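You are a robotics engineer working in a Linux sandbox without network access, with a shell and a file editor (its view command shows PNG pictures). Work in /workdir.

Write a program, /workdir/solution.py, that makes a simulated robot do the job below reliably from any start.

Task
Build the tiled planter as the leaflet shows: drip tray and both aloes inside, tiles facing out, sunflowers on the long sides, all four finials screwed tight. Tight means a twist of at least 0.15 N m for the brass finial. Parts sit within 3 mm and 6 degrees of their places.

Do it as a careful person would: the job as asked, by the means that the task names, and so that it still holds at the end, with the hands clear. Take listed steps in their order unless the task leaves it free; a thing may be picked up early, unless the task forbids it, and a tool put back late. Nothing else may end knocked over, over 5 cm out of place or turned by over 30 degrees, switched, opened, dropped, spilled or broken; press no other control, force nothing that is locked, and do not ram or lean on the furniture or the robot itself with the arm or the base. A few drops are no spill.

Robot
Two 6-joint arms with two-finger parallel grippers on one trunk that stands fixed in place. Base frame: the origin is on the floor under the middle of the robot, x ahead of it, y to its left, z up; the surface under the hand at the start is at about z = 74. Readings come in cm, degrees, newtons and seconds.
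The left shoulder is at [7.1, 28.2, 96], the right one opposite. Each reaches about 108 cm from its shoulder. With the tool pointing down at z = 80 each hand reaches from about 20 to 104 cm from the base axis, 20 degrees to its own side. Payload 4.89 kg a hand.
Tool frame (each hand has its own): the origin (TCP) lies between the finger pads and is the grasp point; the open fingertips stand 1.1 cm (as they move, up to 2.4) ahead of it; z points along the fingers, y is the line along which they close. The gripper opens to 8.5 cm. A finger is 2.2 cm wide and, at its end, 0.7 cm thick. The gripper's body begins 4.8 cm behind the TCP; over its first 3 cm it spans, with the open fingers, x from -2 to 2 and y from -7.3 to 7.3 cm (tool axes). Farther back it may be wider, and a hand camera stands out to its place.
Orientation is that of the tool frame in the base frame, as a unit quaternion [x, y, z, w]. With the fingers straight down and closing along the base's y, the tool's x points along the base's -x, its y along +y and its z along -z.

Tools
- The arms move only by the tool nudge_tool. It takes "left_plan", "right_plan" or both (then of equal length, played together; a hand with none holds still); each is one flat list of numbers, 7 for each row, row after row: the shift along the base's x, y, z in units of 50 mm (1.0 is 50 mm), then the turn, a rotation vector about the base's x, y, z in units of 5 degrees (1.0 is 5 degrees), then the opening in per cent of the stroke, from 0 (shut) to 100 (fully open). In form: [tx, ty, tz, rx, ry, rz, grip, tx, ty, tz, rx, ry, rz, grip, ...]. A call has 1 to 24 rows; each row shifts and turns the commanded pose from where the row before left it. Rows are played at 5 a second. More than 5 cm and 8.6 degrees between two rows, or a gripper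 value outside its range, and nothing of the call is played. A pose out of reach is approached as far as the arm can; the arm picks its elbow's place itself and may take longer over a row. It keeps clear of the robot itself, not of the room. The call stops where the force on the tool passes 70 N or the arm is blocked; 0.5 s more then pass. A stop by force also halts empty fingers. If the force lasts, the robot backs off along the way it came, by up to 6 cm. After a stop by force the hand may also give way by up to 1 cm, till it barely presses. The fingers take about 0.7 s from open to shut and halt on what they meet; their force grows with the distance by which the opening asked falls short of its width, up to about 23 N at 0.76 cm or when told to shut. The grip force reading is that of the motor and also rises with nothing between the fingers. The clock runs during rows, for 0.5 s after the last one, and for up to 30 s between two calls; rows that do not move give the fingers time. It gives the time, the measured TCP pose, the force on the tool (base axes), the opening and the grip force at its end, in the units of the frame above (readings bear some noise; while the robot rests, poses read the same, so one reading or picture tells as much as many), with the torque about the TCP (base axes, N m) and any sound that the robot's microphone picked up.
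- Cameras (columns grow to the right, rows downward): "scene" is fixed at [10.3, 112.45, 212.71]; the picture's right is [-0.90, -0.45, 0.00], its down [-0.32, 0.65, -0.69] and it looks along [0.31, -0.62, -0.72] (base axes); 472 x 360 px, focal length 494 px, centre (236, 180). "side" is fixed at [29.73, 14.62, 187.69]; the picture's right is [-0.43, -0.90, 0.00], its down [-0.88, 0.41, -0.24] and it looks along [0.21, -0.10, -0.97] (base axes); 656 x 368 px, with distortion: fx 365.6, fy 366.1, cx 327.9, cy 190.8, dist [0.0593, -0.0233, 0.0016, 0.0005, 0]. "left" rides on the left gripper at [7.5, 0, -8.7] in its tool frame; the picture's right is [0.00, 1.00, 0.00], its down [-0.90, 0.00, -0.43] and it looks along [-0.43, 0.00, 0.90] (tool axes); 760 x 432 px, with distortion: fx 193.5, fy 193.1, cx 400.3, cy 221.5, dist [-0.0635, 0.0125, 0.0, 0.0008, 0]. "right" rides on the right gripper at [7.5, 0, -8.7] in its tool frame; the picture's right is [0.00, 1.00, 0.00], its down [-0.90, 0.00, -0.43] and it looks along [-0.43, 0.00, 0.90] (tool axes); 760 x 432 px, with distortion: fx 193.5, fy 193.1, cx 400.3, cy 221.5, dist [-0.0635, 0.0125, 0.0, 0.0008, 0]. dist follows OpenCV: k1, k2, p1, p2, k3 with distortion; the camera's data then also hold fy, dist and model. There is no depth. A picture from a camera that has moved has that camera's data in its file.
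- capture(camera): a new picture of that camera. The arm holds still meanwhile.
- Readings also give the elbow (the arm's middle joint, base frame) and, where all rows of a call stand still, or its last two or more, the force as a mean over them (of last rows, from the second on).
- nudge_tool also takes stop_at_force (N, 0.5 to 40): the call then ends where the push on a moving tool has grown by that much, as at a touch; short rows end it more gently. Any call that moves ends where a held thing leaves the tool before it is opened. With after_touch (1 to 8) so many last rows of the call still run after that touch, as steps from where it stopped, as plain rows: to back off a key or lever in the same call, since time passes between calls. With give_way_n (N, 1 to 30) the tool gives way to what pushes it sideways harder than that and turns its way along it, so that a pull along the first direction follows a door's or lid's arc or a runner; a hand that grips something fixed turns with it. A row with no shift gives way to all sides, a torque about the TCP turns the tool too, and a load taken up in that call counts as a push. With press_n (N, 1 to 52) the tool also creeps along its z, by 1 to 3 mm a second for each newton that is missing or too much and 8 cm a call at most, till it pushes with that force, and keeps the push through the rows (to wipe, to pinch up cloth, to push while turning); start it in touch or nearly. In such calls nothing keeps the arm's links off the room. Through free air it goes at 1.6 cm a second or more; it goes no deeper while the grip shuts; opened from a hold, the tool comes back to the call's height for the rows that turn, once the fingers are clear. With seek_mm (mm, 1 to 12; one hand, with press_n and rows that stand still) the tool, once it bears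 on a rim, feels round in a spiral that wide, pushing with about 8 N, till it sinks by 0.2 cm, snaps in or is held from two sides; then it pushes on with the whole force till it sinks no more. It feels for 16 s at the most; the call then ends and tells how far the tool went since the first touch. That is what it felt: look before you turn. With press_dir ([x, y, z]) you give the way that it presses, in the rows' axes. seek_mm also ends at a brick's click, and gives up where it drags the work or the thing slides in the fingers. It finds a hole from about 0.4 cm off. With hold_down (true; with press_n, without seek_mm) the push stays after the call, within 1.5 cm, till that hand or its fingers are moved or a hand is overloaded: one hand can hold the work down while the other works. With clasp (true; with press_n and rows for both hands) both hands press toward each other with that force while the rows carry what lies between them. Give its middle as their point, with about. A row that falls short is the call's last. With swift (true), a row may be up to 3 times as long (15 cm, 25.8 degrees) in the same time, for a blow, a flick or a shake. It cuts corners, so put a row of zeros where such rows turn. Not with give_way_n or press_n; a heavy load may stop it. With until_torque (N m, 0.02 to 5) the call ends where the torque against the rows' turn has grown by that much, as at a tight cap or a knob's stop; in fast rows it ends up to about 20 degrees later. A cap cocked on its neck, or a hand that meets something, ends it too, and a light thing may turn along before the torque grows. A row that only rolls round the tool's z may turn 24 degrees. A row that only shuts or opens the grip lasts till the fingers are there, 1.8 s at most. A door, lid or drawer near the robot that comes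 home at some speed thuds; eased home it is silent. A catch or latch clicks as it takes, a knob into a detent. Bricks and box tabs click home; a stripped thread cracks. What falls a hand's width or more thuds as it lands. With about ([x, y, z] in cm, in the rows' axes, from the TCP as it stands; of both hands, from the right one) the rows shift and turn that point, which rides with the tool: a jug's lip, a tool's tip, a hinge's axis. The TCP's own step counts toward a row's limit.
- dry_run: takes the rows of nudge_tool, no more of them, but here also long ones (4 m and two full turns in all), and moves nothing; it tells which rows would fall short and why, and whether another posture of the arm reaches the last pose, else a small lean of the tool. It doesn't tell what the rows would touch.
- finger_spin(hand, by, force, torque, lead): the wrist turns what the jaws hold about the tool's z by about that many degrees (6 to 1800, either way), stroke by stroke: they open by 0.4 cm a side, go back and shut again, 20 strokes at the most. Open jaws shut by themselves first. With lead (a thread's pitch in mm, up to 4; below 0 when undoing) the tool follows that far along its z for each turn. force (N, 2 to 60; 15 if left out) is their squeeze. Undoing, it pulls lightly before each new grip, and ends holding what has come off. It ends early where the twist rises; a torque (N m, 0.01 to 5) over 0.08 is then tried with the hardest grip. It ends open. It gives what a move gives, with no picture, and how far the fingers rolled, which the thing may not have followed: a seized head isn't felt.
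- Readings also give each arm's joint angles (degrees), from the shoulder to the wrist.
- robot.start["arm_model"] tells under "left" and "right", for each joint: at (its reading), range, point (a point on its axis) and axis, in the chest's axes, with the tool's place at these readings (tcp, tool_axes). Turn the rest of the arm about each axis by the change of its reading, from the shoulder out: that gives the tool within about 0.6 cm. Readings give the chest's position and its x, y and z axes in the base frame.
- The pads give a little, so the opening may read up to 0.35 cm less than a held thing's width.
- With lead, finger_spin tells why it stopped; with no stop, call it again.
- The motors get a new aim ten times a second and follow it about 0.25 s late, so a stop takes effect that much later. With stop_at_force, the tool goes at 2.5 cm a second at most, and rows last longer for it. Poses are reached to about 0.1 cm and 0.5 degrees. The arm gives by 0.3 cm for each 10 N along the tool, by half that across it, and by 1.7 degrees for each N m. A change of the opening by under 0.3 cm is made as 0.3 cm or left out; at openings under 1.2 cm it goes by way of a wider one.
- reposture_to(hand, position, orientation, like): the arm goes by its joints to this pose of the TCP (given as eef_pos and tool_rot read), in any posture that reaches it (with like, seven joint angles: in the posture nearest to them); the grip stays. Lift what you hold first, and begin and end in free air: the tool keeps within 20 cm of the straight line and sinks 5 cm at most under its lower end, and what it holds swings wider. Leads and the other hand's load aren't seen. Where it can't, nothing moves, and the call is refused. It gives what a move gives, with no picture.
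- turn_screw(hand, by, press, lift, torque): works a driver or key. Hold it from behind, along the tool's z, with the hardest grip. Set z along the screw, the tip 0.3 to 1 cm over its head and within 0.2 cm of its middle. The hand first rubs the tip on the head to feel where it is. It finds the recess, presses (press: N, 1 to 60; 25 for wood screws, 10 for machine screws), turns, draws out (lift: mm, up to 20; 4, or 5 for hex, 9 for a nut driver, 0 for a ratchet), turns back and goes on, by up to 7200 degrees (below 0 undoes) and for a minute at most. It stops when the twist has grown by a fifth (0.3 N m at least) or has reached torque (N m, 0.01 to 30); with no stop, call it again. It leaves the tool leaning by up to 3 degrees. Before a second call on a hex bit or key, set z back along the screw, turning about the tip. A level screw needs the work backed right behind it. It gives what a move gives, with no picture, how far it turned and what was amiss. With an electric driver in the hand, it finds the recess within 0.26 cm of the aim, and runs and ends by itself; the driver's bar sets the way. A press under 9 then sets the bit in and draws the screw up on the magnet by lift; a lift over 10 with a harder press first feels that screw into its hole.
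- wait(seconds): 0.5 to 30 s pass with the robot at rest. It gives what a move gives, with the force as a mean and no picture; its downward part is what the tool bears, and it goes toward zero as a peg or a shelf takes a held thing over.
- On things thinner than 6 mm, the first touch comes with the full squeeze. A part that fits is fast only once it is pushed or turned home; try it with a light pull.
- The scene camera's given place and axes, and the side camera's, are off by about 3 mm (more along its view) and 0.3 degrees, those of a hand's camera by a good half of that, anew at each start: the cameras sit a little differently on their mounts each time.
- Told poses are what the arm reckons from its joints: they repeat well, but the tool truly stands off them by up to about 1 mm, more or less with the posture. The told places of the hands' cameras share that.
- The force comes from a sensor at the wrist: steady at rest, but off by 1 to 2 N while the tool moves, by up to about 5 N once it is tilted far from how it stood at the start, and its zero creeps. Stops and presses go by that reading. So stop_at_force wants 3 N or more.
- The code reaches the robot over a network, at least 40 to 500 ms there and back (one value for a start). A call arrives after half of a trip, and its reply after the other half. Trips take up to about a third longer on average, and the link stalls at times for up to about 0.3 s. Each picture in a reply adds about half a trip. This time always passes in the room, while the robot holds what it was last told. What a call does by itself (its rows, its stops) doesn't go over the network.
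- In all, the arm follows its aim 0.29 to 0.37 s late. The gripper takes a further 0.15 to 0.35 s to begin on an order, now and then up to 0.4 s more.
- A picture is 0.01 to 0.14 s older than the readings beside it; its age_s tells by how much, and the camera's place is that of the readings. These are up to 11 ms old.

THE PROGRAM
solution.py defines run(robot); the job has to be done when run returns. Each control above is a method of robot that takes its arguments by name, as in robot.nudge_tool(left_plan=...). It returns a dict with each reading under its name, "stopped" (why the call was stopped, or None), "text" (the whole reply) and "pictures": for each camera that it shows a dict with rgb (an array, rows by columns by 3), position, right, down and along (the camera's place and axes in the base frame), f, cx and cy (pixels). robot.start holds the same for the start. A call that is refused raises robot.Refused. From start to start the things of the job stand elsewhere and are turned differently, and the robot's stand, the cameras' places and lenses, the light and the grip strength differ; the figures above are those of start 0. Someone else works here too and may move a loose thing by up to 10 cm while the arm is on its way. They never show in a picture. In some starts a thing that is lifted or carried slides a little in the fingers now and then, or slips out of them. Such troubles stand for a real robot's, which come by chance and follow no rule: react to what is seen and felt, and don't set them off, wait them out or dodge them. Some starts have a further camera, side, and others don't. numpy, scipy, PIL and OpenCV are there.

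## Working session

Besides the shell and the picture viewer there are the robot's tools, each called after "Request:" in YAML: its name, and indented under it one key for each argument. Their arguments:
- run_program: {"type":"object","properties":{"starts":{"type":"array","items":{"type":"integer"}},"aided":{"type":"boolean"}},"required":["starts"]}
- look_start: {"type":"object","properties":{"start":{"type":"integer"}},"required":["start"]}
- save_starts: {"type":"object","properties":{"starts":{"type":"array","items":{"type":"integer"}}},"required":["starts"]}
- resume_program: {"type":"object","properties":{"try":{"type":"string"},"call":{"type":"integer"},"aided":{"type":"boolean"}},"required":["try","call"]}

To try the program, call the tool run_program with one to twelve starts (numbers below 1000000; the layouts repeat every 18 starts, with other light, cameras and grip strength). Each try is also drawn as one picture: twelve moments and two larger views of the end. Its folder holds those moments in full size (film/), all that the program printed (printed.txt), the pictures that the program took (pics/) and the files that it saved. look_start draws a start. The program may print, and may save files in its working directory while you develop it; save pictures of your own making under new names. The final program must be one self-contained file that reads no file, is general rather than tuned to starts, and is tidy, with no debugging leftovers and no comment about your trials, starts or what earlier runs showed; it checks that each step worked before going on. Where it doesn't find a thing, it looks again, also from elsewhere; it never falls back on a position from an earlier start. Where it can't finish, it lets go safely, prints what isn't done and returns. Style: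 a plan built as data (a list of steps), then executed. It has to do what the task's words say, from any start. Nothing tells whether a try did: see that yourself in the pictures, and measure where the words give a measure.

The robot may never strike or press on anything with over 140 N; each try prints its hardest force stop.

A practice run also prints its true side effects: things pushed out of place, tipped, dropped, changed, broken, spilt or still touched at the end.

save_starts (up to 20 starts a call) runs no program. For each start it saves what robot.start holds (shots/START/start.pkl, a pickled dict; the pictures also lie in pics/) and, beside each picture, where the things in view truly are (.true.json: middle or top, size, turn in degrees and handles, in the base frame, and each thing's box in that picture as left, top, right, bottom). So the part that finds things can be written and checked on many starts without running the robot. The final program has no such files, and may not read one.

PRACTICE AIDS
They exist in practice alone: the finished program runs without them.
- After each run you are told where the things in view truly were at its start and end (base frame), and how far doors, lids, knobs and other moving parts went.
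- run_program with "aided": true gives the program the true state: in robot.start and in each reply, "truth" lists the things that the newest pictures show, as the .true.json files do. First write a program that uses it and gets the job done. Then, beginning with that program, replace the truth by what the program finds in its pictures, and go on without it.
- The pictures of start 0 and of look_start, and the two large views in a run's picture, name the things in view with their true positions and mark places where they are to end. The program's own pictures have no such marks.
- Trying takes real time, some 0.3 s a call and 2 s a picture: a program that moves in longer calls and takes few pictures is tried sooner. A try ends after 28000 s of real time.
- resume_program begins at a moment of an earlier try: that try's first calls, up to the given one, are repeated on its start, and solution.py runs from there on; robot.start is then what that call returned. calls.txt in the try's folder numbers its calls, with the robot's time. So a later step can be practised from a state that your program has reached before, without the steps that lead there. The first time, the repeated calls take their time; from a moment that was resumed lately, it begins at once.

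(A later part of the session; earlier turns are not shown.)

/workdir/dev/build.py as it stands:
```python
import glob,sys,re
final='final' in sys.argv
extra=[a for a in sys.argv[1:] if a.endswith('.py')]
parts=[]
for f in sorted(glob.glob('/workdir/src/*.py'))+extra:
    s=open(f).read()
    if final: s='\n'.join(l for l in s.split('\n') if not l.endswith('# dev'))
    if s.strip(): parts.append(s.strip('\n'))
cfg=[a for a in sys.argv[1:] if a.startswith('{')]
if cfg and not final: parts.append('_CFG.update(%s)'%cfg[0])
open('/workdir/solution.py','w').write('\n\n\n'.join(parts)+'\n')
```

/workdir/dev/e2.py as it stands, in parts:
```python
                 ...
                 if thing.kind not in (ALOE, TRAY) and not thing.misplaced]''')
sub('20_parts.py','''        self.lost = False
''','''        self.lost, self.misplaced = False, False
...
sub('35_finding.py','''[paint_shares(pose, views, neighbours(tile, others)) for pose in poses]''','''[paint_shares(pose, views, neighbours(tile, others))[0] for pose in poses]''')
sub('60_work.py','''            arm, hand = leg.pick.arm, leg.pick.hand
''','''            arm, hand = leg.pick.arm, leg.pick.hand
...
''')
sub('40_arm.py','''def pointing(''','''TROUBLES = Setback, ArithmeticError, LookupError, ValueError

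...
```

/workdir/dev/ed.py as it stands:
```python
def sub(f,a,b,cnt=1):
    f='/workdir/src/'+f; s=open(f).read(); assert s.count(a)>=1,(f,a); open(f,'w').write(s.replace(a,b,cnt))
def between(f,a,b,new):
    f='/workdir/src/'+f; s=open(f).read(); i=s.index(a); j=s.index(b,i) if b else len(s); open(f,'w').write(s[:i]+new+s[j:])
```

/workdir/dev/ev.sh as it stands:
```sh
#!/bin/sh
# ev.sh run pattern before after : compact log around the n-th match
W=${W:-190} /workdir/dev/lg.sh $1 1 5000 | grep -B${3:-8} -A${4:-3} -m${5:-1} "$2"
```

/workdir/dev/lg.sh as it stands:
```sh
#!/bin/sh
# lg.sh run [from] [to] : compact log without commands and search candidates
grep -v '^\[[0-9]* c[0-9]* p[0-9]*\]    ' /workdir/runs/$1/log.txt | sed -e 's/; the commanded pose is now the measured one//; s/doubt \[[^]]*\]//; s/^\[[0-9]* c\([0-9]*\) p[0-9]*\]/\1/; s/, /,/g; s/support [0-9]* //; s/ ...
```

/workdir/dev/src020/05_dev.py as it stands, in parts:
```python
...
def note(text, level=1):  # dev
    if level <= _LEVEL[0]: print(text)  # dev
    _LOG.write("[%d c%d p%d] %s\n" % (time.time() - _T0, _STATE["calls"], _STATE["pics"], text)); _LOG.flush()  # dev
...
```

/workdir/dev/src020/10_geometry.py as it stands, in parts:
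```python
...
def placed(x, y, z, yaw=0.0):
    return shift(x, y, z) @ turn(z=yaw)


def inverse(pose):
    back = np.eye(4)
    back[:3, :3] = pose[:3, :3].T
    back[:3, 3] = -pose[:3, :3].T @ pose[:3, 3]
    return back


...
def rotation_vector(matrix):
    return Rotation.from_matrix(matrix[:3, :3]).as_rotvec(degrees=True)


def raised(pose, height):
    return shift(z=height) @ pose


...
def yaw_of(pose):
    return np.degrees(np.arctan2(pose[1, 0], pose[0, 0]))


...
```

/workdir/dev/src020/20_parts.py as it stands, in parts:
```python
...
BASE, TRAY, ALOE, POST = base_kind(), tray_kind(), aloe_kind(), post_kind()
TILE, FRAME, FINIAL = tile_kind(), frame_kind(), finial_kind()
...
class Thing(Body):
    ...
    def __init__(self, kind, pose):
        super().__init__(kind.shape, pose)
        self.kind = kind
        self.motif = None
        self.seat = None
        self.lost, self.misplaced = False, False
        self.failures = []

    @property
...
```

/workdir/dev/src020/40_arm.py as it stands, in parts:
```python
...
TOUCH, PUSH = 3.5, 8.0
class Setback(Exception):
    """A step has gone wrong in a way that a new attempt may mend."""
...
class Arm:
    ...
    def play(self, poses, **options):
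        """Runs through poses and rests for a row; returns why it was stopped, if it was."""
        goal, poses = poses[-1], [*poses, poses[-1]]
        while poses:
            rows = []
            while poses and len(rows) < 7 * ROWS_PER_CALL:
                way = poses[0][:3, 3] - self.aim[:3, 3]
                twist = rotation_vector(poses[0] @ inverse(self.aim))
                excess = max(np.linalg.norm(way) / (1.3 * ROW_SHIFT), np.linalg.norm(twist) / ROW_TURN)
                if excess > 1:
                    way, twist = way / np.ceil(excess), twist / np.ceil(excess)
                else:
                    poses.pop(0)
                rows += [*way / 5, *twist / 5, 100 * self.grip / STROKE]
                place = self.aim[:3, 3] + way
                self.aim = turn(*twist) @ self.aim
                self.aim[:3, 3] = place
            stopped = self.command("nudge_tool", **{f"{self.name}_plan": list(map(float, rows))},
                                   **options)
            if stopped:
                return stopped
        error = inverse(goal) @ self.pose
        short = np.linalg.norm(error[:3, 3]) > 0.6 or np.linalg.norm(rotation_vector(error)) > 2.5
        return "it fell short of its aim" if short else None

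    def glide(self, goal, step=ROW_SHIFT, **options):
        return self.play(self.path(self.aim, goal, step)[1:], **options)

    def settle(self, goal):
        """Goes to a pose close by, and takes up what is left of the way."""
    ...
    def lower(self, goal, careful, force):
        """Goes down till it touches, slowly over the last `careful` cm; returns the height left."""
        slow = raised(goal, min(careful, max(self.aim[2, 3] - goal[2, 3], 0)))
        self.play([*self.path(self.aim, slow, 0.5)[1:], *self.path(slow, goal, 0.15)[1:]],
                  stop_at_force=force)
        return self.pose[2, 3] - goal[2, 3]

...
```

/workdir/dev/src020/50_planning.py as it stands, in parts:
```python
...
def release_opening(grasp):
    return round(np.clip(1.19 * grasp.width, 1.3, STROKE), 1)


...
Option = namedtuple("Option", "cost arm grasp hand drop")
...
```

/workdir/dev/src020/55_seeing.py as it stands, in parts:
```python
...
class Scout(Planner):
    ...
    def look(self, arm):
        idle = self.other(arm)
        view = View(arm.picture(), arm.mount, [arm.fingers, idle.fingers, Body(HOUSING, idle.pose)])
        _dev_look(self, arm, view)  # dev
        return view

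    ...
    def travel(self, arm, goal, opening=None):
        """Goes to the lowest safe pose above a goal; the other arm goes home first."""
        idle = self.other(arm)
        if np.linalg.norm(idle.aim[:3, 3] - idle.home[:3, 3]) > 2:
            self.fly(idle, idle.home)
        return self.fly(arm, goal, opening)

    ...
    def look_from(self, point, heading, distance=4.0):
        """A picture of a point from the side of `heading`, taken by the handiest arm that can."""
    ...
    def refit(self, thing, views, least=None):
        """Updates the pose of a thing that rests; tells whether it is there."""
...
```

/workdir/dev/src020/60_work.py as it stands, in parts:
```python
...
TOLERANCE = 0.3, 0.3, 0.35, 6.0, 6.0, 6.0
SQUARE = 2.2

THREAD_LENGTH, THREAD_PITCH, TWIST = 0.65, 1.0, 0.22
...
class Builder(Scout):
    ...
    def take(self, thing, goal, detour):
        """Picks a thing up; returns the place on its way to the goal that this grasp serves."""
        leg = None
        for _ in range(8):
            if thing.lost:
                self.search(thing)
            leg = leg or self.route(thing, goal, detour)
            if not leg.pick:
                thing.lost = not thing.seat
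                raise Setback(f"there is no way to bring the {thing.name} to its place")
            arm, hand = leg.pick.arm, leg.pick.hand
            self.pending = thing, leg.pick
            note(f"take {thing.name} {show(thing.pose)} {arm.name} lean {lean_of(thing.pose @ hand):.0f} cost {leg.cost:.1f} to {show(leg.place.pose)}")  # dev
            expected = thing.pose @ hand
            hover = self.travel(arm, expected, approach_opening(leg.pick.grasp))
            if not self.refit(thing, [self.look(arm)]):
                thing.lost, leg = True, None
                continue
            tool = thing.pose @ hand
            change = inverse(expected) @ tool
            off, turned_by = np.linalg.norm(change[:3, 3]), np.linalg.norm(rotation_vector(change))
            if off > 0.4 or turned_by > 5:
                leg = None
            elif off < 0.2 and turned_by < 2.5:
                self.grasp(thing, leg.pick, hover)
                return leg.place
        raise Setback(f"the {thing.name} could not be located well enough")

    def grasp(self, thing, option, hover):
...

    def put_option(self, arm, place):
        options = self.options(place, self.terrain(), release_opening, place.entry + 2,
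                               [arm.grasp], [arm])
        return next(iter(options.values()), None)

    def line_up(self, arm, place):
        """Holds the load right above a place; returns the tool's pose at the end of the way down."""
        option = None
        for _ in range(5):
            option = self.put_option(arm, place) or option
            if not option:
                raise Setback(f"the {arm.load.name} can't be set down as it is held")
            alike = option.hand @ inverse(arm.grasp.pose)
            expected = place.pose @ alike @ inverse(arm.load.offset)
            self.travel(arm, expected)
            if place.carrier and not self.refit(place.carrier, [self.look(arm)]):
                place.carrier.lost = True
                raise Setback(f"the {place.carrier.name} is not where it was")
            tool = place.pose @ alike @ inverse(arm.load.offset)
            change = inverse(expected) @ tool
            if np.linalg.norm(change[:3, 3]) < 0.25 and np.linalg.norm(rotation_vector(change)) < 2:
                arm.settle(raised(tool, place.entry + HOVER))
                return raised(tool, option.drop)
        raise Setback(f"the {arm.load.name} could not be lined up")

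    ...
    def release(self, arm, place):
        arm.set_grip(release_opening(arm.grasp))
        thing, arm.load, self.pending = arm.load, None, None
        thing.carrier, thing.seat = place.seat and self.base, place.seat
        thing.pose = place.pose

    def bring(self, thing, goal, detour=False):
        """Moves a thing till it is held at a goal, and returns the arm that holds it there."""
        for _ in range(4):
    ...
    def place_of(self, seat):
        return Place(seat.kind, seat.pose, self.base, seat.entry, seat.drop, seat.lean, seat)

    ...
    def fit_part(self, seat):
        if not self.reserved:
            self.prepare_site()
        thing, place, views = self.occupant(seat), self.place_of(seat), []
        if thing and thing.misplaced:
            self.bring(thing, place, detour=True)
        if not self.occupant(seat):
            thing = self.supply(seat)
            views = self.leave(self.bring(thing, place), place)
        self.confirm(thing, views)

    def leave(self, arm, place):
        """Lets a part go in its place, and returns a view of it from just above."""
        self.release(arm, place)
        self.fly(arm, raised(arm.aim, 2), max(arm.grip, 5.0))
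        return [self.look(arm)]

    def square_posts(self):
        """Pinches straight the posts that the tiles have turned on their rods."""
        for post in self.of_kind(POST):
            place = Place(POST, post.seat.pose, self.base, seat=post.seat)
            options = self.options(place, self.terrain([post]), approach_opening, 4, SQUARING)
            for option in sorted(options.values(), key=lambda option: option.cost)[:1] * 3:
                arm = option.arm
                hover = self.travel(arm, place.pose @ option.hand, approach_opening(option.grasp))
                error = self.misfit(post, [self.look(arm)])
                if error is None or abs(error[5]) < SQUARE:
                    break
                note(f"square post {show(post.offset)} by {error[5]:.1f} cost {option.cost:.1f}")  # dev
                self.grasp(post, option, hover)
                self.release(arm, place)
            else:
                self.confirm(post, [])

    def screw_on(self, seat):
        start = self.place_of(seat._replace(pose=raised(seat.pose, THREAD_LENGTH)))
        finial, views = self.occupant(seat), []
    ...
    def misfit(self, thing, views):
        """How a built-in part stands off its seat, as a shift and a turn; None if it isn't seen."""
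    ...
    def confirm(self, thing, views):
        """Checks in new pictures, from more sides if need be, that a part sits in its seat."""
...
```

```bash
cd /workdir/dev && python3 - <<'E'
from ed import *
sub('60_work.py',"""            tool = thing.pose @ hand
            change = inverse(expected) @ tool
            off, turned_by = np.linalg.norm(change[:3, 3]), np.linalg.norm(rotation_vector(change))
            if off > 0.4 or turned_by > 5:
                leg = None
            elif off < 0.2 and turned_by < 2.5:
                self.grasp(thing, leg.pick, hover)
                return leg.place
""","""            off, turned_by = distances(expected, thing.pose @ hand)
            change = max(off / 0.2, turned_by / (7 if thing.kind is FINIAL else 2.5))
            if change < 1:
                self.grasp(thing, leg.pick, hover)
                return leg.place
            if change > 2:
                leg = None
""")
sub('60_work.py',"""            change = inverse(expected) @ tool
            if np.linalg.norm(change[:3, 3]) < 0.25 and np.linalg.norm(rotation_vector(change)) < 2:
""","""            off, turned_by = distances(expected, tool)
            if off < 0.25 and turned_by < 2:
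""")
sub('40_arm.py',"""        error = inverse(goal) @ self.pose
        short = np.linalg.norm(error[:3, 3]) > 0.6 or np.linalg.norm(rotation_vector(error)) > 2.5
        return "it fell short of its aim" if short else None
""","""        off, turned_by = distances(goal, self.pose)
        return "it fell short of its aim" if off > 0.6 or turned_by > 2.5 else None
""")
sub('60_work.py',"""        thing.pose = place.pose

""","""        thing.pose = place.pose
        thing.last_hold = Option(0, arm, arm.grasp, inverse(place.pose) @ arm.aim, 0)

""")
sub('20_parts.py',"""        self.failures = []
""","""        self.failures, self.last_hold = [], None
""")
sub('60_work.py',"""        self.confirm(thing, views)

    def leave(""","""        self.confirm(thing, views)
        if seat.kind in (TRAY, ALOE):
            self.centre(thing)

    def centre(self, thing):
        \"\"\"Nudges a part that has play in its seat to the middle, holding it as it was put there.\"\"\"
        place = self.place_of(thing.seat)
        for _ in range(3):
            sides = [self.misfit(thing, self.look_from(thing.middle, yaw_of(thing.pose) + side))
                     for side in (90, 180, 270, 0)]
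            errors = [error for error in sides if error is not None]
            x, y, _, _, _, yaw = np.median(errors or [np.zeros(6)], axis=0)
            note(f"  centre {thing.name} {x:.2f} {y:.2f} {yaw:.1f} of {len(errors)}", 2)  # dev
            if np.hypot(x, y) < CENTRED and abs(yaw) < SQUARE / 3:
                return
            hold, arm = thing.last_hold, thing.last_hold.arm
            hover = self.travel(arm, thing.pose @ hold.hand, release_opening(hold.grasp))
            self.check_base([self.look(arm)])
            self.grasp(thing, hold, hover)
            tool = place.pose @ inverse(placed(x, y, 0, yaw)) @ hold.hand
            arm.glide(raised(arm.aim, 0.2))
            arm.settle(raised(tool, 0.2))
            arm.lower(raised(tool, -0.1), 0.3, TOUCH)
            self.release(arm, place)
        self.confirm(thing, [])

    def leave(""")
sub('60_work.py',"""            if place.carrier and not self.refit(place.carrier, [self.look(arm)]):
                place.carrier.lost = True
                raise Setback(f"the {place.carrier.name} is not where it was")
""","""            if place.carrier:
                self.check_on(place.carrier, arm)
""")
sub('60_work.py',"""            self.check_base([self.look(arm)])
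""","""            self.check_on(self.base, arm)
""")
sub('60_work.py',"""    def put_option(""","""    def check_on(self, thing, arm):
        if not self.refit(thing, [self.look(arm)]):
            thing.lost = True
            raise Setback(f"the {thing.name} is not where it was")

    def put_option(""")
sub('60_work.py',"SQUARE = 2.2\n","SQUARE, CENTRED = 2.2, 0.1\n")
E
grep -n "^def \|^class " ../src/10_geometry.py | head -40; grep -n "def rotation_vector" -B1 -A4 ../src/10_geometry.py
```

```text
8:def shift(x=0.0, y=0.0, z=0.0):
14:def turn(x=0.0, y=0.0, z=0.0):
21:def placed(x, y, z, yaw=0.0):
25:def inverse(pose):
32:def apply(pose, points):
36:def apply_each(poses, points):
41:def nudged(pose, step):
46:def rotation_vector(matrix):
50:def raised(pose, height):
54:def level_with(pose, other):
58:def angle_between(one, other):
62:def yaw_of(pose):
66:def wrap(angle, period=360.0):
70:def unit(vectors):
75:def lattice(*axes):
86:class Solid:
134:def box(xs, ys, zs, drawn=True):
138:def span(half, middle=0.0):
142:def band(side, near, far):
147:def ring(radius, z, x=0.0, y=0.0, sides=24):
152:def turned(profile, x=0.0, y=0.0, sides=24, drawn=True):
157:class Shape:
218:class Body:
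45-
46:def rotation_vector(matrix):
47-    return Rotation.from_matrix(matrix[:3, :3]).as_rotvec(degrees=True)
48-
49-
50-def raised(pose, height):
```

```bash
cd /workdir/dev && python3 - <<'E'
from ed import *
sub('10_geometry.py',"""def raised(pose, height):""","""def distances(pose, other):
    \"\"\"The distance and the angle between two poses.\"\"\"
    change = inverse(pose) @ other
    return np.linalg.norm(change[:3, 3]), np.linalg.norm(rotation_vector(change))


def raised(pose, height):""")
E
cd /workdir; for d in runs/020_* runs/017_* runs/016_*; do r=$(basename $d); W=120 dev/lg.sh $r 1 5000 | awk -v r=$r '/== /{st=$3} /MISMATCH/ && st<=13 && $NF>2 && !/78\.|79\.|8[1-9]\.[0-9]\] yaw.*tile/ {print r, "step", st, $0} /^[0-9]* found/ {print r, "step", st, $0}' | cut -c1-130; done | head -60
```

```text
020_start57 step 16 343 found sunflower tile at [88.5,23.11,74.8][0,0,-82.2] TRUTH d[-0.1,-0.09,0] yaw -0 tilt 0/0
020_start57 step 25 616 found finial at [62.67,32.42,75.68][-20.0,108.6,14.0] 
020_start58 step 3 85 found base at [74.73,2.79,74.0][0,0,135.0] TRUTH d[0.13,-0.01,0.05] yaw 0 tilt 0/0
020_start58 step 24 584 found finial at [74.98,-21.84,74.0][0,0,0] 
020_start59 step 3 107 found base at [69.09,-9.23,74.0][0,0,71.3] TRUTH d[0.09,-0.03,0.05] yaw 0 tilt 0/0
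020_start59 step 7 196 found post at [60.37,17.22,74.0][0,0,17.9] TRUTH d[0.07,-0.08,0] yaw -0 tilt 0/0
020_start59 step 11 294 found post at [70.76,35.01,74.0][0,0,33.4] TRUTH d[0.06,-0.09,0] yaw -1 tilt 0/0
020_start59 step 19 472 found daisy tile at [70.92,11.63,74.8][0,0,-92.3] TRUTH d[0.02,-0.07,0] yaw -0 tilt 0/0
020_start59 step 24 603 found finial at [53.19,-0.35,75.22][-32.8,85.6,32.8] 
020_start60 step 25 598 found finial at [49.02,10.41,75.22][-70.0,68.8,70.0] 
020_start61 step 22 830 found finial at [86.11,-6.57,75.22][69.8,68.9,-69.8] 
020_start62 step 16 315 found sunflower tile at [82.54,14.44,74.8][0,0,-91.7] TRUTH d[0.04,0.14,0] yaw -1 tilt 0/0
020_start62 step 21 413 found frame at [73.64,-38.82,74.0][0,0,71.2] 
020_start66 step 4 73 MISMATCH zinc drip tray [73.5,-16.3,75.7] yaw -111.0 tilt 0 by 6.7
020_start66 step 4 78 found tray at [73.6,-16.13,74.0][0,0,68.7] TRUTH d[0.1,0.17,0] yaw -0 tilt 0/0
020_start66 step 23 561 found finial at [58.54,0.8,75.22][123.2,8.5,-123.2] 
017_start43 step 13 907 found sunflower tile at [73.46,23.02,74.8][0,0,-89.9] TRUTH d[-0.14,0.02,0] yaw 0 tilt 0/0
017_start44 step 12 229 found post at [52.25,33.78,74.0][0,0,20.6] TRUTH d[0.15,-0.02,0] yaw 1 tilt 0/0
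017_start44 step 13 368 found sunflower tile at [61.98,14.36,74.8][0,0,89.0] TRUTH d[-0.22,0.06,0] yaw 0 tilt 5/0
017_start45 step 13 579 found sunflower tile at [75.83,23.85,74.8][0,0,112.1] TRUTH d[-0.07,0.05,0] yaw 0 tilt 0/0
017_start46 step 3 65 MISMATCH planter base [76.7,11.0,80.1] yaw -72.0 tilt 0 by 5.1
017_start46 step 3 67 MISMATCH planter base [76.4,11.1,80.1] yaw -71.0 tilt 0 by 5.1
017_start46 step 3 72 found daisy tile at [71.42,26.14,74.8][0,0,103.0] TRUTH d[0.02,0.14,0] yaw 0 tilt 0/0
017_start46 step 3 85 found daisy tile at [71.44,26.1,74.8][0,0,-77.4] TRUTH d[0.04,0.1,0] yaw -0 tilt 0/0
017_start46 step 4 132 found base at [76.42,11.18,74.0][0,0,109.4] TRUTH d[0.02,0.08,0.05] yaw 0 tilt 0/0
017_start46 step 4 141 found sunflower tile at [67.54,25.22,74.8][0,0,-77.1] TRUTH d[0.04,0.02,0] yaw -0 tilt 0/0
017_start48 step 4 64 MISMATCH zinc drip tray [73.4,-31.9,75.7] yaw -112.0 tilt 0 by 9.4
017_start48 step 4 71 found tray at [73.57,-31.88,74.0][0,0,67.6] TRUTH d[0.17,0.02,0] yaw -0 tilt 0/0
017_start52 step 13 643 found sunflower tile at [62.49,26.09,74.8][0,0,81.4] TRUTH d[-0.01,-0.01,0] yaw 0 tilt 0/0
016_start31 step 14 440 found sunflower tile at [43.53,19.71,74.8][0,0,89.3] TRUTH d[-11.97,6.21,0] yaw -1 tilt 0/0
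016_start32 step 3 94 MISMATCH planter base [68.5,-10.3,80.1] yaw -102.0 tilt 0 by 2.3
016_start32 step 3 101 found base at [68.43,-10.21,74.0][0,0,78.3] TRUTH d[-0.07,0.09,0.05] yaw 0 tilt 0/0
016_start32 step 4 134 MISMATCH zinc drip tray [60.6,-47.2,75.7] yaw -91.0 tilt 0 by 6.1
016_start32 step 4 141 found tray at [60.66,-47.12,74.0][0,0,88.8] TRUTH d[0.06,0.08,0] yaw -0 tilt 0/0
016_start32 step 5 169 MISMATCH potted aloe [62.5,-36.7,76.8] yaw 35.0 tilt 83 by 8.3
016_start32 step 5 174 found aloe at [65.98,-41.89,76.0][-86.5,45.6,98.6] TRUTH d[-0.12,0.07,0.04] yaw -1 tilt 83/82
016_start32 step 7 245 found post at [83.88,-19.97,74.0][0,0,-11.1] TRUTH d[-0.12,0.03,0] yaw -0 tilt 0/0
016_start32 step 14 425 found sunflower tile at [60.25,6.76,74.8][0,0,88.4] TRUTH d[-0.05,0.06,0] yaw -1 tilt 0/0
016_start32 step 19 561 found daisy tile at [59.98,6.61,74.8][0,0,88.9] TRUTH d[-0.12,0.11,0] yaw -0 tilt 0/0
016_start32 step 24 774 found finial at [76.0,21.73,74.0][0,0,0] 
016_start32 step 24 825 found finial at [74.39,20.63,74.0][0,0,0] 
016_start33 step 0 31 MISMATCH potted aloe [46.1,-36.2,80.4] yaw 39.0 tilt 0 by 23.8
016_start33 step 11 256 found post at [45.64,0.06,74.0][0,0,73.6] TRUTH d[-0.16,0.06,0] yaw -0 tilt 0/0
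016_start34 step 9 167 found post at [83.75,37.3,74.0][0,0,35.0] TRUTH d[-0.05,0.1,0] yaw 0 tilt 0/0
016_start34 step 11 243 found post at [77.87,-3.88,74.0][0,0,58.5] TRUTH d[-0.03,0.12,0] yaw 1 tilt 0/0
016_start34 step 19 449 found daisy tile at [50.79,28.2,74.8][0,0,81.6] TRUTH d[-0.11,0.1,0] yaw 1 tilt 0/0
016_start34 step 22 562 found finial at [39.48,-8.36,75.22][19.9,88.4,-19.9] 
016_start35 step 4 79 MISMATCH zinc drip tray [64.2,-24.0,75.7] yaw -89.0 tilt 0 by 5.8
016_start35 step 4 86 found tray at [64.4,-23.94,74.0][0,0,92.2] TRUTH d[0.2,0.06,0] yaw 1 tilt 0/0
016_start35 step 21 485 found frame at [66.06,-25.82,74.0][0,0,4.3] 
016_start35 step 25 653 found finial at [54.26,15.56,75.22][86.5,56.3,-86.5] 
016_start37 step 3 73 found finial at [67.93,-19.88,74.0][0,0,0] 
016_start37 step 19 414 found daisy tile at [74.83,18.37,74.8][0,0,-69.9] TRUTH d[-0.07,-0.03,0] yaw 0 tilt 0/0
016_start37 step 21 466 found frame at [87.31,-45.03,74.0][0,0,94.7] 
016_start37 step 21 482 found frame at [85.66,-38.86,74.0][0,0,89.7] 
016_start38 step 18 412 found daisy tile at [89.83,23.67,74.8][0,0,-89.4] TRUTH d[0.03,-0.03,0] yaw -0 tilt 0/0
016_start38 step 24 626 found finial at [73.6,36.73,75.22][-66.4,71.1,66.4] 
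016_start39 step 10 225 found post at [94.06,30.36,74.0][0,0,1.8] TRUTH d[0.16,0.16,0] yaw 1 tilt 0/0
016_start39 step 22 501 found finial at [74.0,-12.63,75.22][-60.4,74.5,60.4] 
016_start39 step 22 532 found finial at [62.19,-21.79,75.22][-86.8,56.0,86.8] 
```

```bash
cd /workdir && python3 dev/build.py '{"until":13}' && python3 -c "import ast;ast.parse(open('solution.py').read())" && W=150 dev/ev.sh 020_start66 "SETBACK fit tray" 6 3
```

```text
55   grasp opening 0.6 of 0.52 err [0.01,-0.05,0.05][0.3,0.4,0] F [ 0.5 -1.3 -0.1]
62   base [76.38,4.45,74.0][0,0,76.9] moved [-0.07,0.12,0][0,0,-0.1] z -0.00 score 0.75 TRUTH d[-0.12,-0.05,0.05] yaw -0 tilt 0/0
62 == 4 fit tray 1 of 1 t180.1 cpu 49 mem 166
62 take tray [72.57,-22.53,74.0][0,0,67.4] right lean 0 cost 0.1 to [76.38,4.45,75.83][0,0,76.9]
64   refit tray [72.51,-22.54,74.0][0,0,67.6] moved [-0.03,0.05,0][0,0,0.2] score 0.70 [] TRUTH d[-0.09,0.06,0] yaw 1 tilt 0/0
69   grasp opening 0.4 of 0.41 err [-0.01,0.08,-0.01][-0.2,-0.2,0] F [ 0.1 -0.5  0.4]
71 SETBACK fit tray 1 of 1: the tray slipped out of the fingers 
73 MISMATCH zinc drip tray [73.5,-16.3,75.7] yaw -111.0 tilt 0 by 6.7
78 found tray at [73.6,-16.13,74.0][0,0,68.7] TRUTH d[0.1,0.17,0] yaw -0 tilt 0/0
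78 take tray [73.6,-16.13,74.0][0,0,68.7] right lean 0 cost 1.6 to [76.38,4.45,75.83][0,0,76.9]
```

Request:
run_program:
  starts: [56,57,59,61,65,48]
  aided: true

```text
start 56: the program ran to its end; ended at 741 s after 354 calls; force stops 0; side effects: none; picture: runs/021_start56/film.png
truly, at the start (base frame, cm): planter base middle [85.9, 1.0, 80.1], turned -93.0 degrees; grooved post middle [62.4, 32.8, 78.1], turned -27.0 degrees; grooved post middle [82.0, 32.7, 78.1], turned -88.0 degrees; grooved post middle [84.9, 48.6, 78.1], turned 109.0 degrees; grooved post middle [79.1, 39.2, 78.1], turned 110.0 degrees; grooved post middle [73.4, 8.6, 78.1], turned 97.0 degrees; grooved post middle [90.6, 40.2, 78.1], turned -167.0 degrees; sunflower tile middle [69.9, 23.5, 78.6], turned -90.0 degrees; sunflower tile middle [77.9, 23.6, 78.6], turned -90.0 degrees; sunflower tile middle [81.9, 23.6, 78.6], turned -90.0 degrees; sunflower tile middle [89.9, 23.7, 78.6], turned -90.0 degrees; daisy tile middle [73.9, 23.5, 78.6], turned -90.0 degrees; daisy tile middle [85.9, 23.6, 78.6], turned -90.0 degrees; zinc drip tray middle [77.5, -23.8, 75.7], turned -90.0 degrees; potted aloe middle [70.9, -4.1, 80.4], turned 177.0 degrees; potted aloe middle [73.4, -43.0, 80.4], turned 47.0 degrees
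truly, at the end (base frame, cm): planter base middle [75.4, 6.8, 80.1], turned -26.0 degrees; grooved post middle [77.4, 11.0, 79.9], turned -25.0 degrees; grooved post middle [81.7, -1.4, 79.9], turned -115.0 degrees; grooved post middle [69.2, 14.9, 79.9], turned 65.0 degrees; grooved post middle [73.5, 2.6, 79.9], turned 64.0 degrees; grooved post middle [85.7, 7.0, 79.9], turned 65.0 degrees; grooved post middle [65.2, 6.6, 79.9], turned 154.0 degrees; sunflower tile middle [69.9, 23.5, 78.6], turned -90.0 degrees; sunflower tile middle [77.9, 23.6, 78.6], turned -90.0 degrees; sunflower tile middle [81.9, 23.6, 78.6], turned -90.0 degrees; sunflower tile middle [89.9, 23.7, 78.6], turned -90.0 degrees; daisy tile middle [73.9, 23.5, 78.6], turned -90.0 degrees; daisy tile middle [85.9, 23.6, 78.6], turned -90.0 degrees; zinc drip tray middle [75.5, 6.7, 77.5], turned 154.0 degrees; potted aloe middle [79.6, 4.8, 82.6], turned 122.0 degrees; potted aloe middle [71.3, 8.7, 82.6], turned 95.0 degrees

start 57: the program ran to its end; ended at 865 s after 396 calls; force stops 0; side effects: none; picture: runs/021_start57/film.png
truly, at the start (base frame, cm): planter base middle [86.4, 3.2, 80.1], turned -90.0 degrees; grooved post middle [104.5, 36.6, 78.1], turned 7.0 degrees; grooved post middle [94.3, 23.9, 78.1], turned -141.0 degrees; grooved post middle [67.8, 10.2, 78.1], turned -80.0 degrees; grooved post middle [76.8, 40.4, 78.1], turned 149.0 degrees; grooved post middle [82.7, 45.7, 78.1], turned -155.0 degrees; grooved post middle [93.8, 30.3, 78.1], turned -179.0 degrees; sunflower tile middle [68.7, 20.8, 78.6], turned -82.0 degrees; sunflower tile middle [76.6, 21.9, 78.6], turned -82.0 degrees; sunflower tile middle [80.6, 22.5, 78.6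], turned -82.0 degrees; sunflower tile middle [88.5, 23.6, 78.6], turned -82.0 degrees; daisy tile middle [72.6, 21.4, 78.6], turned -82.0 degrees; daisy tile middle [84.5, 23.0, 78.6], turned -82.0 degrees; zinc drip tray middle [76.9, -32.7, 75.7], turned 139.0 degrees; potted aloe middle [64.6, -18.7, 80.4], turned -171.0 degrees; potted aloe middle [70.1, -2.2, 80.4], turned -103.0 degrees
truly, at the end (base frame, cm): planter base middle [74.6, 6.1, 80.1], turned -178.0 degrees; grooved post middle [83.6, 11.0, 79.9], turned -88.0 degrees; grooved post middle [84.0, 1.8, 79.9], turned -87.0 degrees; grooved post middle [65.6, 1.1, 79.9], turned -88.0 degrees; grooved post middle [65.2, 10.3, 79.9], turned -177.0 degrees; grooved post middle [74.8, 1.5, 79.9], turned -178.0 degrees; grooved post middle [74.4, 10.6, 79.9], turned 93.0 degrees; sunflower tile middle [68.7, 20.8, 78.6], turned -82.0 degrees; sunflower tile middle [76.6, 21.9, 78.6], turned -82.0 degrees; sunflower tile middle [80.6, 22.5, 78.6], turned -82.0 degrees; sunflower tile middle [88.5, 23.6, 78.6], turned -82.0 degrees; daisy tile middle [72.6, 21.4, 78.6], turned -82.0 degrees; daisy tile middle [84.5, 23.0, 78.6], turned -82.0 degrees; zinc drip tray middle [74.6, 6.1, 77.5], turned -178.0 degrees; potted aloe middle [79.2, 6.3, 82.6], turned -152.0 degrees; potted aloe middle [70.0, 5.9, 82.6], turned -111.0 degrees

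start 59: the program ran to its end; ended at 854 s after 362 calls; force stops 0; side effects: none; picture: runs/021_start59/film.png
truly, at the start (base frame, cm): planter base middle [74.7, -14.4, 80.1], turned 104.0 degrees; grooved post middle [86.3, 3.2, 78.1], turned 59.0 degrees; grooved post middle [71.7, 17.2, 78.1], turned -88.0 degrees; grooved post middle [48.7, 29.9, 78.1], turned -110.0 degrees; grooved post middle [69.2, 24.3, 78.1], turned -117.0 degrees; grooved post middle [59.6, 17.7, 78.1], turned -157.0 degrees; grooved post middle [70.8, 35.0, 78.1], turned 33.0 degrees; sunflower tile middle [54.9, 10.0, 78.6], turned -91.0 degrees; sunflower tile middle [62.9, 9.9, 78.6], turned -91.0 degrees; sunflower tile middle [66.9, 9.8, 78.6], turned -91.0 degrees; sunflower tile middle [74.9, 9.7, 78.6], turned -91.0 degrees; daisy tile middle [58.9, 9.9, 78.6], turned -91.0 degrees; daisy tile middle [70.9, 9.7, 78.6], turned -91.0 degrees; zinc drip tray middle [63.0, -40.8, 75.7], turned -90.0 degrees; potted aloe middle [53.3, -32.4, 80.4], turned -105.0 degrees; potted aloe middle [50.1, -41.2, 80.4], turned 128.0 degrees
truly, at the end (base frame, cm): planter base middle [68.8, -9.7, 80.1], turned 55.0 degrees; grooved post middle [70.3, 0.5, 79.9], turned 55.0 degrees; grooved post middle [59.8, -14.6, 79.9], turned -125.0 degrees; grooved post middle [65.0, -7.1, 79.9], turned -125.0 degrees; grooved post middle [72.6, -12.3, 79.9], turned -125.0 degrees; grooved post middle [67.3, -19.9, 79.9], turned -125.0 degrees; grooved post middle [77.9, -4.9, 79.9], turned -35.0 degrees; sunflower tile middle [54.9, 10.0, 78.6], turned -91.0 degrees; sunflower tile middle [62.9, 9.9, 78.6], turned -91.0 degrees; sunflower tile middle [66.9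, 9.8, 78.6], turned -91.0 degrees; sunflower tile middle [74.9, 9.7, 78.6], turned -91.0 degrees; daisy tile middle [58.9, 9.9, 78.6], turned -91.0 degrees; daisy tile middle [70.9, 9.7, 78.6], turned -91.0 degrees; zinc drip tray middle [68.8, -9.8, 77.5], turned -125.0 degrees; potted aloe middle [66.2, -13.6, 82.6], turned -79.0 degrees; potted aloe middle [71.5, -6.0, 82.6], turned -102.0 degrees
fit post 6 of 6: the post slipped out of the fingers

start 61: the program ran to its end; ended at 955 s after 396 calls; force stops 0; side effects: none; picture: runs/021_start61/film.png
truly, at the start (base frame, cm): planter base middle [66.0, -10.4, 80.1], turned 178.0 degrees; grooved post middle [57.8, 16.4, 78.1], turned -21.0 degrees; grooved post middle [58.2, 1.5, 78.1], turned -155.0 degrees; grooved post middle [86.4, -1.4, 78.1], turned 92.0 degrees; grooved post middle [63.5, 42.7, 78.1], turned -14.0 degrees; grooved post middle [81.0, 32.3, 78.1], turned -18.0 degrees; grooved post middle [74.7, 33.3, 78.1], turned 134.0 degrees; sunflower tile middle [65.7, 22.9, 78.6], turned -89.0 degrees; sunflower tile middle [73.7, 23.1, 78.6], turned -89.0 degrees; sunflower tile middle [77.7, 23.2, 78.6], turned -89.0 degrees; sunflower tile middle [85.7, 23.4, 78.6], turned -89.0 degrees; daisy tile middle [69.7, 23.0, 78.6], turned -89.0 degrees; daisy tile middle [81.7, 23.3, 78.6], turned -89.0 degrees; zinc drip tray middle [66.7, -27.9, 75.7], turned 84.0 degrees; potted aloe middle [57.0, -22.1, 80.4], turned -93.0 degrees; potted aloe middle [58.8, -42.2, 80.4], turned -100.0 degrees
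truly, at the end (base frame, cm): planter base middle [64.5, -8.7, 80.1], turned 178.0 degrees; grooved post middle [73.4, -13.7, 79.9], turned -2.0 degrees; grooved post middle [73.8, -4.5, 79.9], turned 177.0 degrees; grooved post middle [55.1, -12.9, 79.9], turned 177.0 degrees; grooved post middle [55.5, -3.7, 79.9], turned -3.0 degrees; grooved post middle [64.7, -4.1, 79.9], turned -2.0 degrees; grooved post middle [64.2, -13.3, 79.9], turned 88.0 degrees; sunflower tile middle [65.7, 22.9, 78.6], turned -89.0 degrees; sunflower tile middle [73.7, 23.1, 78.6], turned -89.0 degrees; sunflower tile middle [77.7, 23.2, 78.6], turned -89.0 degrees; sunflower tile middle [85.7, 23.4, 78.6], turned -89.0 degrees; daisy tile middle [69.7, 23.0, 78.6], turned -89.0 degrees; daisy tile middle [81.7, 23.3, 78.6], turned -89.0 degrees; zinc drip tray middle [64.5, -8.6, 77.5], turned 178.0 degrees; potted aloe middle [69.1, -8.9, 82.6], turned -37.0 degrees; potted aloe middle [59.9, -8.4, 82.6], turned 32.0 degrees
stand the base within reach: the finial slipped out of the fingers

start 65: the program ran to its end; ended at 829 s after 349 calls; force stops 0; side effects: none; picture: runs/021_start65/film.png
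truly, at the start (base frame, cm): planter base middle [80.4, -5.0, 80.1], turned 95.0 degrees; grooved post middle [57.7, 31.1, 78.1], turned -65.0 degrees; grooved post middle [88.4, 24.6, 78.1], turned -60.0 degrees; grooved post middle [77.5, 40.4, 78.1], turned 10.0 degrees; grooved post middle [81.0, 26.0, 78.1], turned -129.0 degrees; grooved post middle [57.6, 7.4, 78.1], turned 85.0 degrees; grooved post middle [78.4, 35.6, 78.1], turned -171.0 degrees; sunflower tile middle [56.2, 17.3, 78.6], turned -88.0 degrees; sunflower tile middle [64.2, 17.6, 78.6], turned -88.0 degrees; sunflower tile middle [68.2, 17.8, 78.6], turned -88.0 degrees; sunflower tile middle [76.2, 18.1, 78.6], turned -88.0 degrees; daisy tile middle [60.2, 17.4, 78.6], turned -88.0 degrees; daisy tile middle [72.2, 17.9, 78.6], turned -88.0 degrees; zinc drip tray middle [67.1, -29.7, 75.7], turned -87.0 degrees; potted aloe middle [64.2, -46.4, 80.4], turned -38.0 degrees; potted aloe middle [55.1, -23.8, 80.4], turned 141.0 degrees
truly, at the end (base frame, cm): planter base middle [74.4, -2.0, 80.1], turned 65.0 degrees; grooved post middle [70.3, -0.1, 79.9], turned -115.0 degrees; grooved post middle [78.7, -4.0, 79.9], turned -115.0 degrees; grooved post middle [74.2, 8.2, 79.9], turned -26.0 degrees; grooved post middle [66.4, -8.4, 79.9], turned -115.0 degrees; grooved post middle [74.7, -12.3, 79.9], turned 65.0 degrees; grooved post middle [82.5, 4.3, 79.9], turned 65.0 degrees; sunflower tile middle [56.2, 17.3, 78.6], turned -88.0 degrees; sunflower tile middle [64.2, 17.6, 78.6], turned -88.0 degrees; sunflower tile middle [68.2, 17.8, 78.6], turned -88.0 degrees; sunflower tile middle [76.2, 18.1, 78.6], turned -88.0 degrees; daisy tile middle [60.2, 17.4, 78.6], turned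 -88.0 degrees; daisy tile middle [72.2, 17.9, 78.6], turned -88.0 degrees; zinc drip tray middle [74.5, -2.1, 77.5], turned -115.0 degrees; potted aloe middle [76.5, 2.1, 82.6], turned 87.0 degrees; potted aloe middle [72.6, -6.2, 82.6], turned 86.0 degrees

start 48: the program ran to its end; ended at 663 s after 314 calls; force stops 0; side effects: none; picture: runs/021_start48/film.png
truly, at the start (base frame, cm): planter base middle [76.6, 3.0, 80.1], turned -93.0 degrees; grooved post middle [73.9, 32.3, 78.1], turned 87.0 degrees; grooved post middle [65.6, 40.7, 78.1], turned 83.0 degrees; grooved post middle [63.9, 47.2, 78.1], turned -16.0 degrees; grooved post middle [57.5, 31.4, 78.1], turned 110.0 degrees; grooved post middle [62.6, 8.3, 78.1], turned 180.0 degrees; grooved post middle [60.5, 24.8, 78.1], turned 155.0 degrees; sunflower tile middle [67.0, 24.3, 78.6], turned -92.0 degrees; sunflower tile middle [75.0, 24.0, 78.6], turned -92.0 degrees; sunflower tile middle [79.0, 23.9, 78.6], turned -92.0 degrees; sunflower tile middle [87.0, 23.6, 78.6], turned -92.0 degrees; daisy tile middle [71.0, 24.1, 78.6], turned -92.0 degrees; daisy tile middle [83.0, 23.7, 78.6], turned -92.0 degrees; zinc drip tray middle [72.6, -22.6, 75.7], turned -113.0 degrees; potted aloe middle [59.9, -19.3, 80.4], turned -48.0 degrees; potted aloe middle [61.4, -28.5, 80.4], turned -25.0 degrees
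truly, at the end (base frame, cm): planter base middle [76.7, 4.5, 80.1], turned -103.0 degrees; grooved post middle [81.1, 3.5, 79.9], turned 77.0 degrees; grooved post middle [83.1, 12.5, 79.9], turned 77.0 degrees; grooved post middle [74.2, 14.4, 79.9], turned -13.0 degrees; grooved post middle [72.2, 5.5, 79.9], turned 77.0 degrees; grooved post middle [79.1, -5.4, 79.9], turned 168.0 degrees; grooved post middle [70.1, -3.5, 79.9], turned 167.0 degrees; sunflower tile middle [67.0, 24.3, 78.6], turned -92.0 degrees; sunflower tile middle [75.0, 24.0, 78.6], turned -92.0 degrees; sunflower tile middle [79.0, 23.9, 78.6], turned -92.0 degrees; sunflower tile middle [87.0, 23.6, 78.6], turned -92.0 degrees; daisy tile middle [71.0, 24.1, 78.6], turned -92.0 degrees; daisy tile middle [83.0, 23.7, 78.6], turned -92.0 degrees; zinc drip tray middle [76.7, 4.6, 77.5], turned -103.0 degrees; potted aloe middle [75.7, 0.0, 82.6], turned 31.0 degrees; potted aloe middle [77.6, 8.9, 82.6], turned 112.0 degrees
```

```bash
cd /workdir; python3 dev/er.py 021; for d in runs/021_*; do r=$(basename $d); echo $r; dev/lg.sh $r 1 2000 | grep " centre \|probe" | sed 's/^[0-9]* *centre//' | tr '\n' '|'; echo; done; dev/lg.sh 021_start61 1 2000 | awk '/== 4 /,/== 6 /' | grep "misfit\|centre" | sed 's/score.*TRUTH/T/' | head -30
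```

```text
021_start48 tray (-0.11 +0.03) aloe (-0.00 +0.06) (+0.10 -0.03) post 6 max 0.11 1° tile 0 max 0.00 0°
021_start56 tray (+0.09 -0.05) aloe (+0.01 +0.01) (+0.04 -0.07) post 6 max 0.11 1° tile 0 max 0.00 0°
021_start57 tray (-0.00 -0.04) aloe (-0.01 -0.06) (+0.00 -0.02) post 6 max 0.09 1° tile 0 max 0.00 0°
021_start59 tray (-0.08 -0.04) aloe (-0.08 -0.09) (-0.02 -0.07) post 6 max 0.10 0° tile 0 max 0.00 0°
021_start61 tray (-0.04 -0.10) aloe (-0.05 -0.01) (-0.03 -0.10) post 6 max 0.06 1° tile 0 max 0.00 0°
021_start65 tray (-0.03 -0.06) aloe (+0.02 -0.09) (+0.05 -0.09) post 6 max 0.10 1° tile 0 max 0.00 0°
tray mean [-0.029 -0.044] rms [0.069 0.06 ] max 0.12
aloe mean [ 0.002 -0.045] rms [0.045 0.065] max 0.12
post mean [ 0.002 -0.003] rms [0.04  0.045] max 0.11
021_start48
 tray 0.02 0.02 -0.2 of 4| aloe -0.02 -0.11 -0.2 of 4| aloe 0.03 -0.00 -0.2 of 4| aloe 0.14 -0.15 0.2 of 4| aloe -0.05 0.05 0.2 of 4|
021_start56
 tray -0.09 -0.00 -0.1 of 4| aloe -0.07 -0.14 -0.2 of 4| aloe 0.04 0.03 -0.1 of 4| aloe -0.00 0.20 -0.2 of 4| aloe -0.03 0.04 -0.0 of 4|
021_start57
 tray -0.04 0.05 0.0 of 4| aloe 0.03 -0.11 -0.1 of 4| aloe -0.03 0.12 -0.1 of 4| aloe -0.04 0.02 0.0 of 4| aloe -0.11 0.04 -0.1 of 4| aloe 0.13 -0.03 -0.0 of 4| aloe -0.03 0.03 0.1 of 4|
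021_start59
 tray 0.00 0.05 0.2 of 4| aloe -0.13 0.04 0.1 of 4| aloe -0.06 0.02 -0.2 of 4| aloe -0.04 -0.25 -0.1 of 4| aloe 0.02 -0.03 0.0 of 4|
021_start61
 tray 0.04 -0.22 0.2 of 4| tray 0.08 -0.15 -0.0 of 4| tray 0.02 -0.06 -0.1 of 4| aloe -0.03 -0.11 0.4 of 4| aloe 0.09 -0.06 0.1 of 4| aloe -0.00 -0.03 -0.0 of 4| aloe 0.10 -0.25 -0.0 of 4| aloe -0.03 -0.07 0.1 of 4|
021_start65
 tray -0.02 -0.11 -0.4 of 4| tray -0.01 -0.10 0.1 of 4| tray -0.01 -0.04 0.0 of 4| aloe 0.04 -0.01 -0.1 of 4| aloe -0.08 -0.23 0.0 of 4| aloe -0.01 -0.05 0.1 of 4|
106   misfit tray [0.11,-0.28,0.04][-0.4,0,0.2] T d[0.02,-0.1,0.03] yaw -0 tilt 0/0
108   misfit tray [0.08,-0.18,-0.27][-1.6,2.3,-1.0] T d[0.02,-0.1,0.03] yaw -0 tilt 0/0
110   misfit tray [-0.2,-0.27,-0.03][-0.3,-0.1,0.1] T d[0.02,-0.09,0.03] yaw -0 tilt 0/0
113   misfit tray [0,-0.11,-0.36][1.9,1.2,0.9] T d[0.01,-0.13,0.03] yaw -0 tilt 0/0
115   misfit tray [0.15,-0.26,0.1][-0.2,-0.5,0.2] T d[0.01,-0.12,0.03] yaw -0 tilt 0/0
115   centre tray 0.04 -0.22 0.2 of 4
130   misfit tray [0.08,0.16,0.05][-0.2,0.2,0.1] T d[-0.06,0,0.03] yaw -0 tilt 0/0
132   misfit tray [-0.22,-0.15,-0.06][0,-0.1,-0.2] T d[-0.07,-0.02,0.03] yaw -0 tilt 0/0
135   misfit tray [0.08,-0.23,0.11][0,0.1,0] T d[-0.09,-0.01,0.03] yaw -0 tilt 0/0
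137   misfit tray [0.12,-0.15,0.14][-0.1,-0.4,-0.1] T d[-0.09,-0.03,0.03] yaw -0 tilt 0/0
137   centre tray 0.08 -0.15 -0.0 of 4
153   misfit tray [0.03,0.21,0.1][-0.6,0.4,-0.1] T d[-0.05,0.09,0.03] yaw -0 tilt 0/0
155   misfit tray [-0.31,-0.07,0.02][0.2,0,-0.1] T d[-0.1,0.1,0.03] yaw -0 tilt 0/0
158   misfit tray [0.01,-0.16,0.1][0.1,-0.2,0] T d[-0.08,0.09,0.03] yaw -0 tilt 0/0
160   misfit tray [0.04,-0.06,0.1][-0.2,-0.3,0.1] T d[-0.08,0.07,0.03] yaw -0 tilt 0/0
160   centre tray 0.02 -0.06 -0.1 of 4
179   misfit aloe [-0.07,-0.08,0.17][-0.1,0,-0.4] T d[-0.12,0.07,0.03] yaw 34 tilt 0/0
181   misfit aloe [-0.06,-0.11,0.1][-0.6,0.4,0.4] T d[-0.18,0.02,0.03] yaw 34 tilt 0/0
183   misfit aloe [-0.02,-0.12,0.07][-0.1,-0.9,-0.6] T d[-0.21,0,0.03] yaw 34 tilt 0/0
186   misfit aloe [-0.04,-0.11,0.05][-0.1,0.1,0.4] T d[-0.17,-0.01,0.03] yaw 34 tilt 0/0
188   misfit aloe [-0.01,-0.12,0.13][-0.3,0.2,0.5] T d[-0.17,-0.02,0.03] yaw 34 tilt 0/0
188   centre aloe -0.03 -0.11 0.4 of 4
202   misfit aloe [0.08,-0.07,0.07][-0.5,0.4,0.1] T d[0.02,0.02,0.03] yaw 34 tilt 0/0
204   misfit aloe [0.09,-0.07,0.09][-0.1,-0.7,0] T d[-0.01,-0.02,0.03] yaw 34 tilt 0/0
207   misfit aloe [0.09,-0.06,0.09][0,-0.1,0.1] T d[0.03,0,0.03] yaw 34 tilt 0/0
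209   misfit aloe [0.11,-0.06,0.09][-0.3,0.1,0.4] T d[0.05,-0.01,0.03] yaw 34 tilt 0/0
209   centre aloe 0.09 -0.06 0.1 of 4
222   misfit aloe [-0.01,-0.05,0.05][-0.5,0.6,-0.4] T d[-0.07,0.09,0.03] yaw 35 tilt 0/0
224   misfit aloe [0.01,-0.03,0.07][-0.1,-0.8,0] T d[-0.09,0.1,0.03] yaw 35 tilt 0/0
227   misfit aloe [0,-0.02,0.08][-0.1,0.1,0] T d[-0.07,0.08,0.03] yaw 35 tilt 0/0Traceback (most recent call last):
  File "/workdir/dev/er.py", line 29, in <module>
    for k,v in A.items(): v=np.array(v); print(k,'mean',v[:,:2].mean(0).round(3),'rms',np.sqrt((v[:,:2]**2).mean(0)).round(3),'max',np.hypot(*v.T[:2]).max().round(2))
                                                        ~^^^^^^
IndexError: too many indices for array: array is 1-dimensional, but 2 were indexed
```

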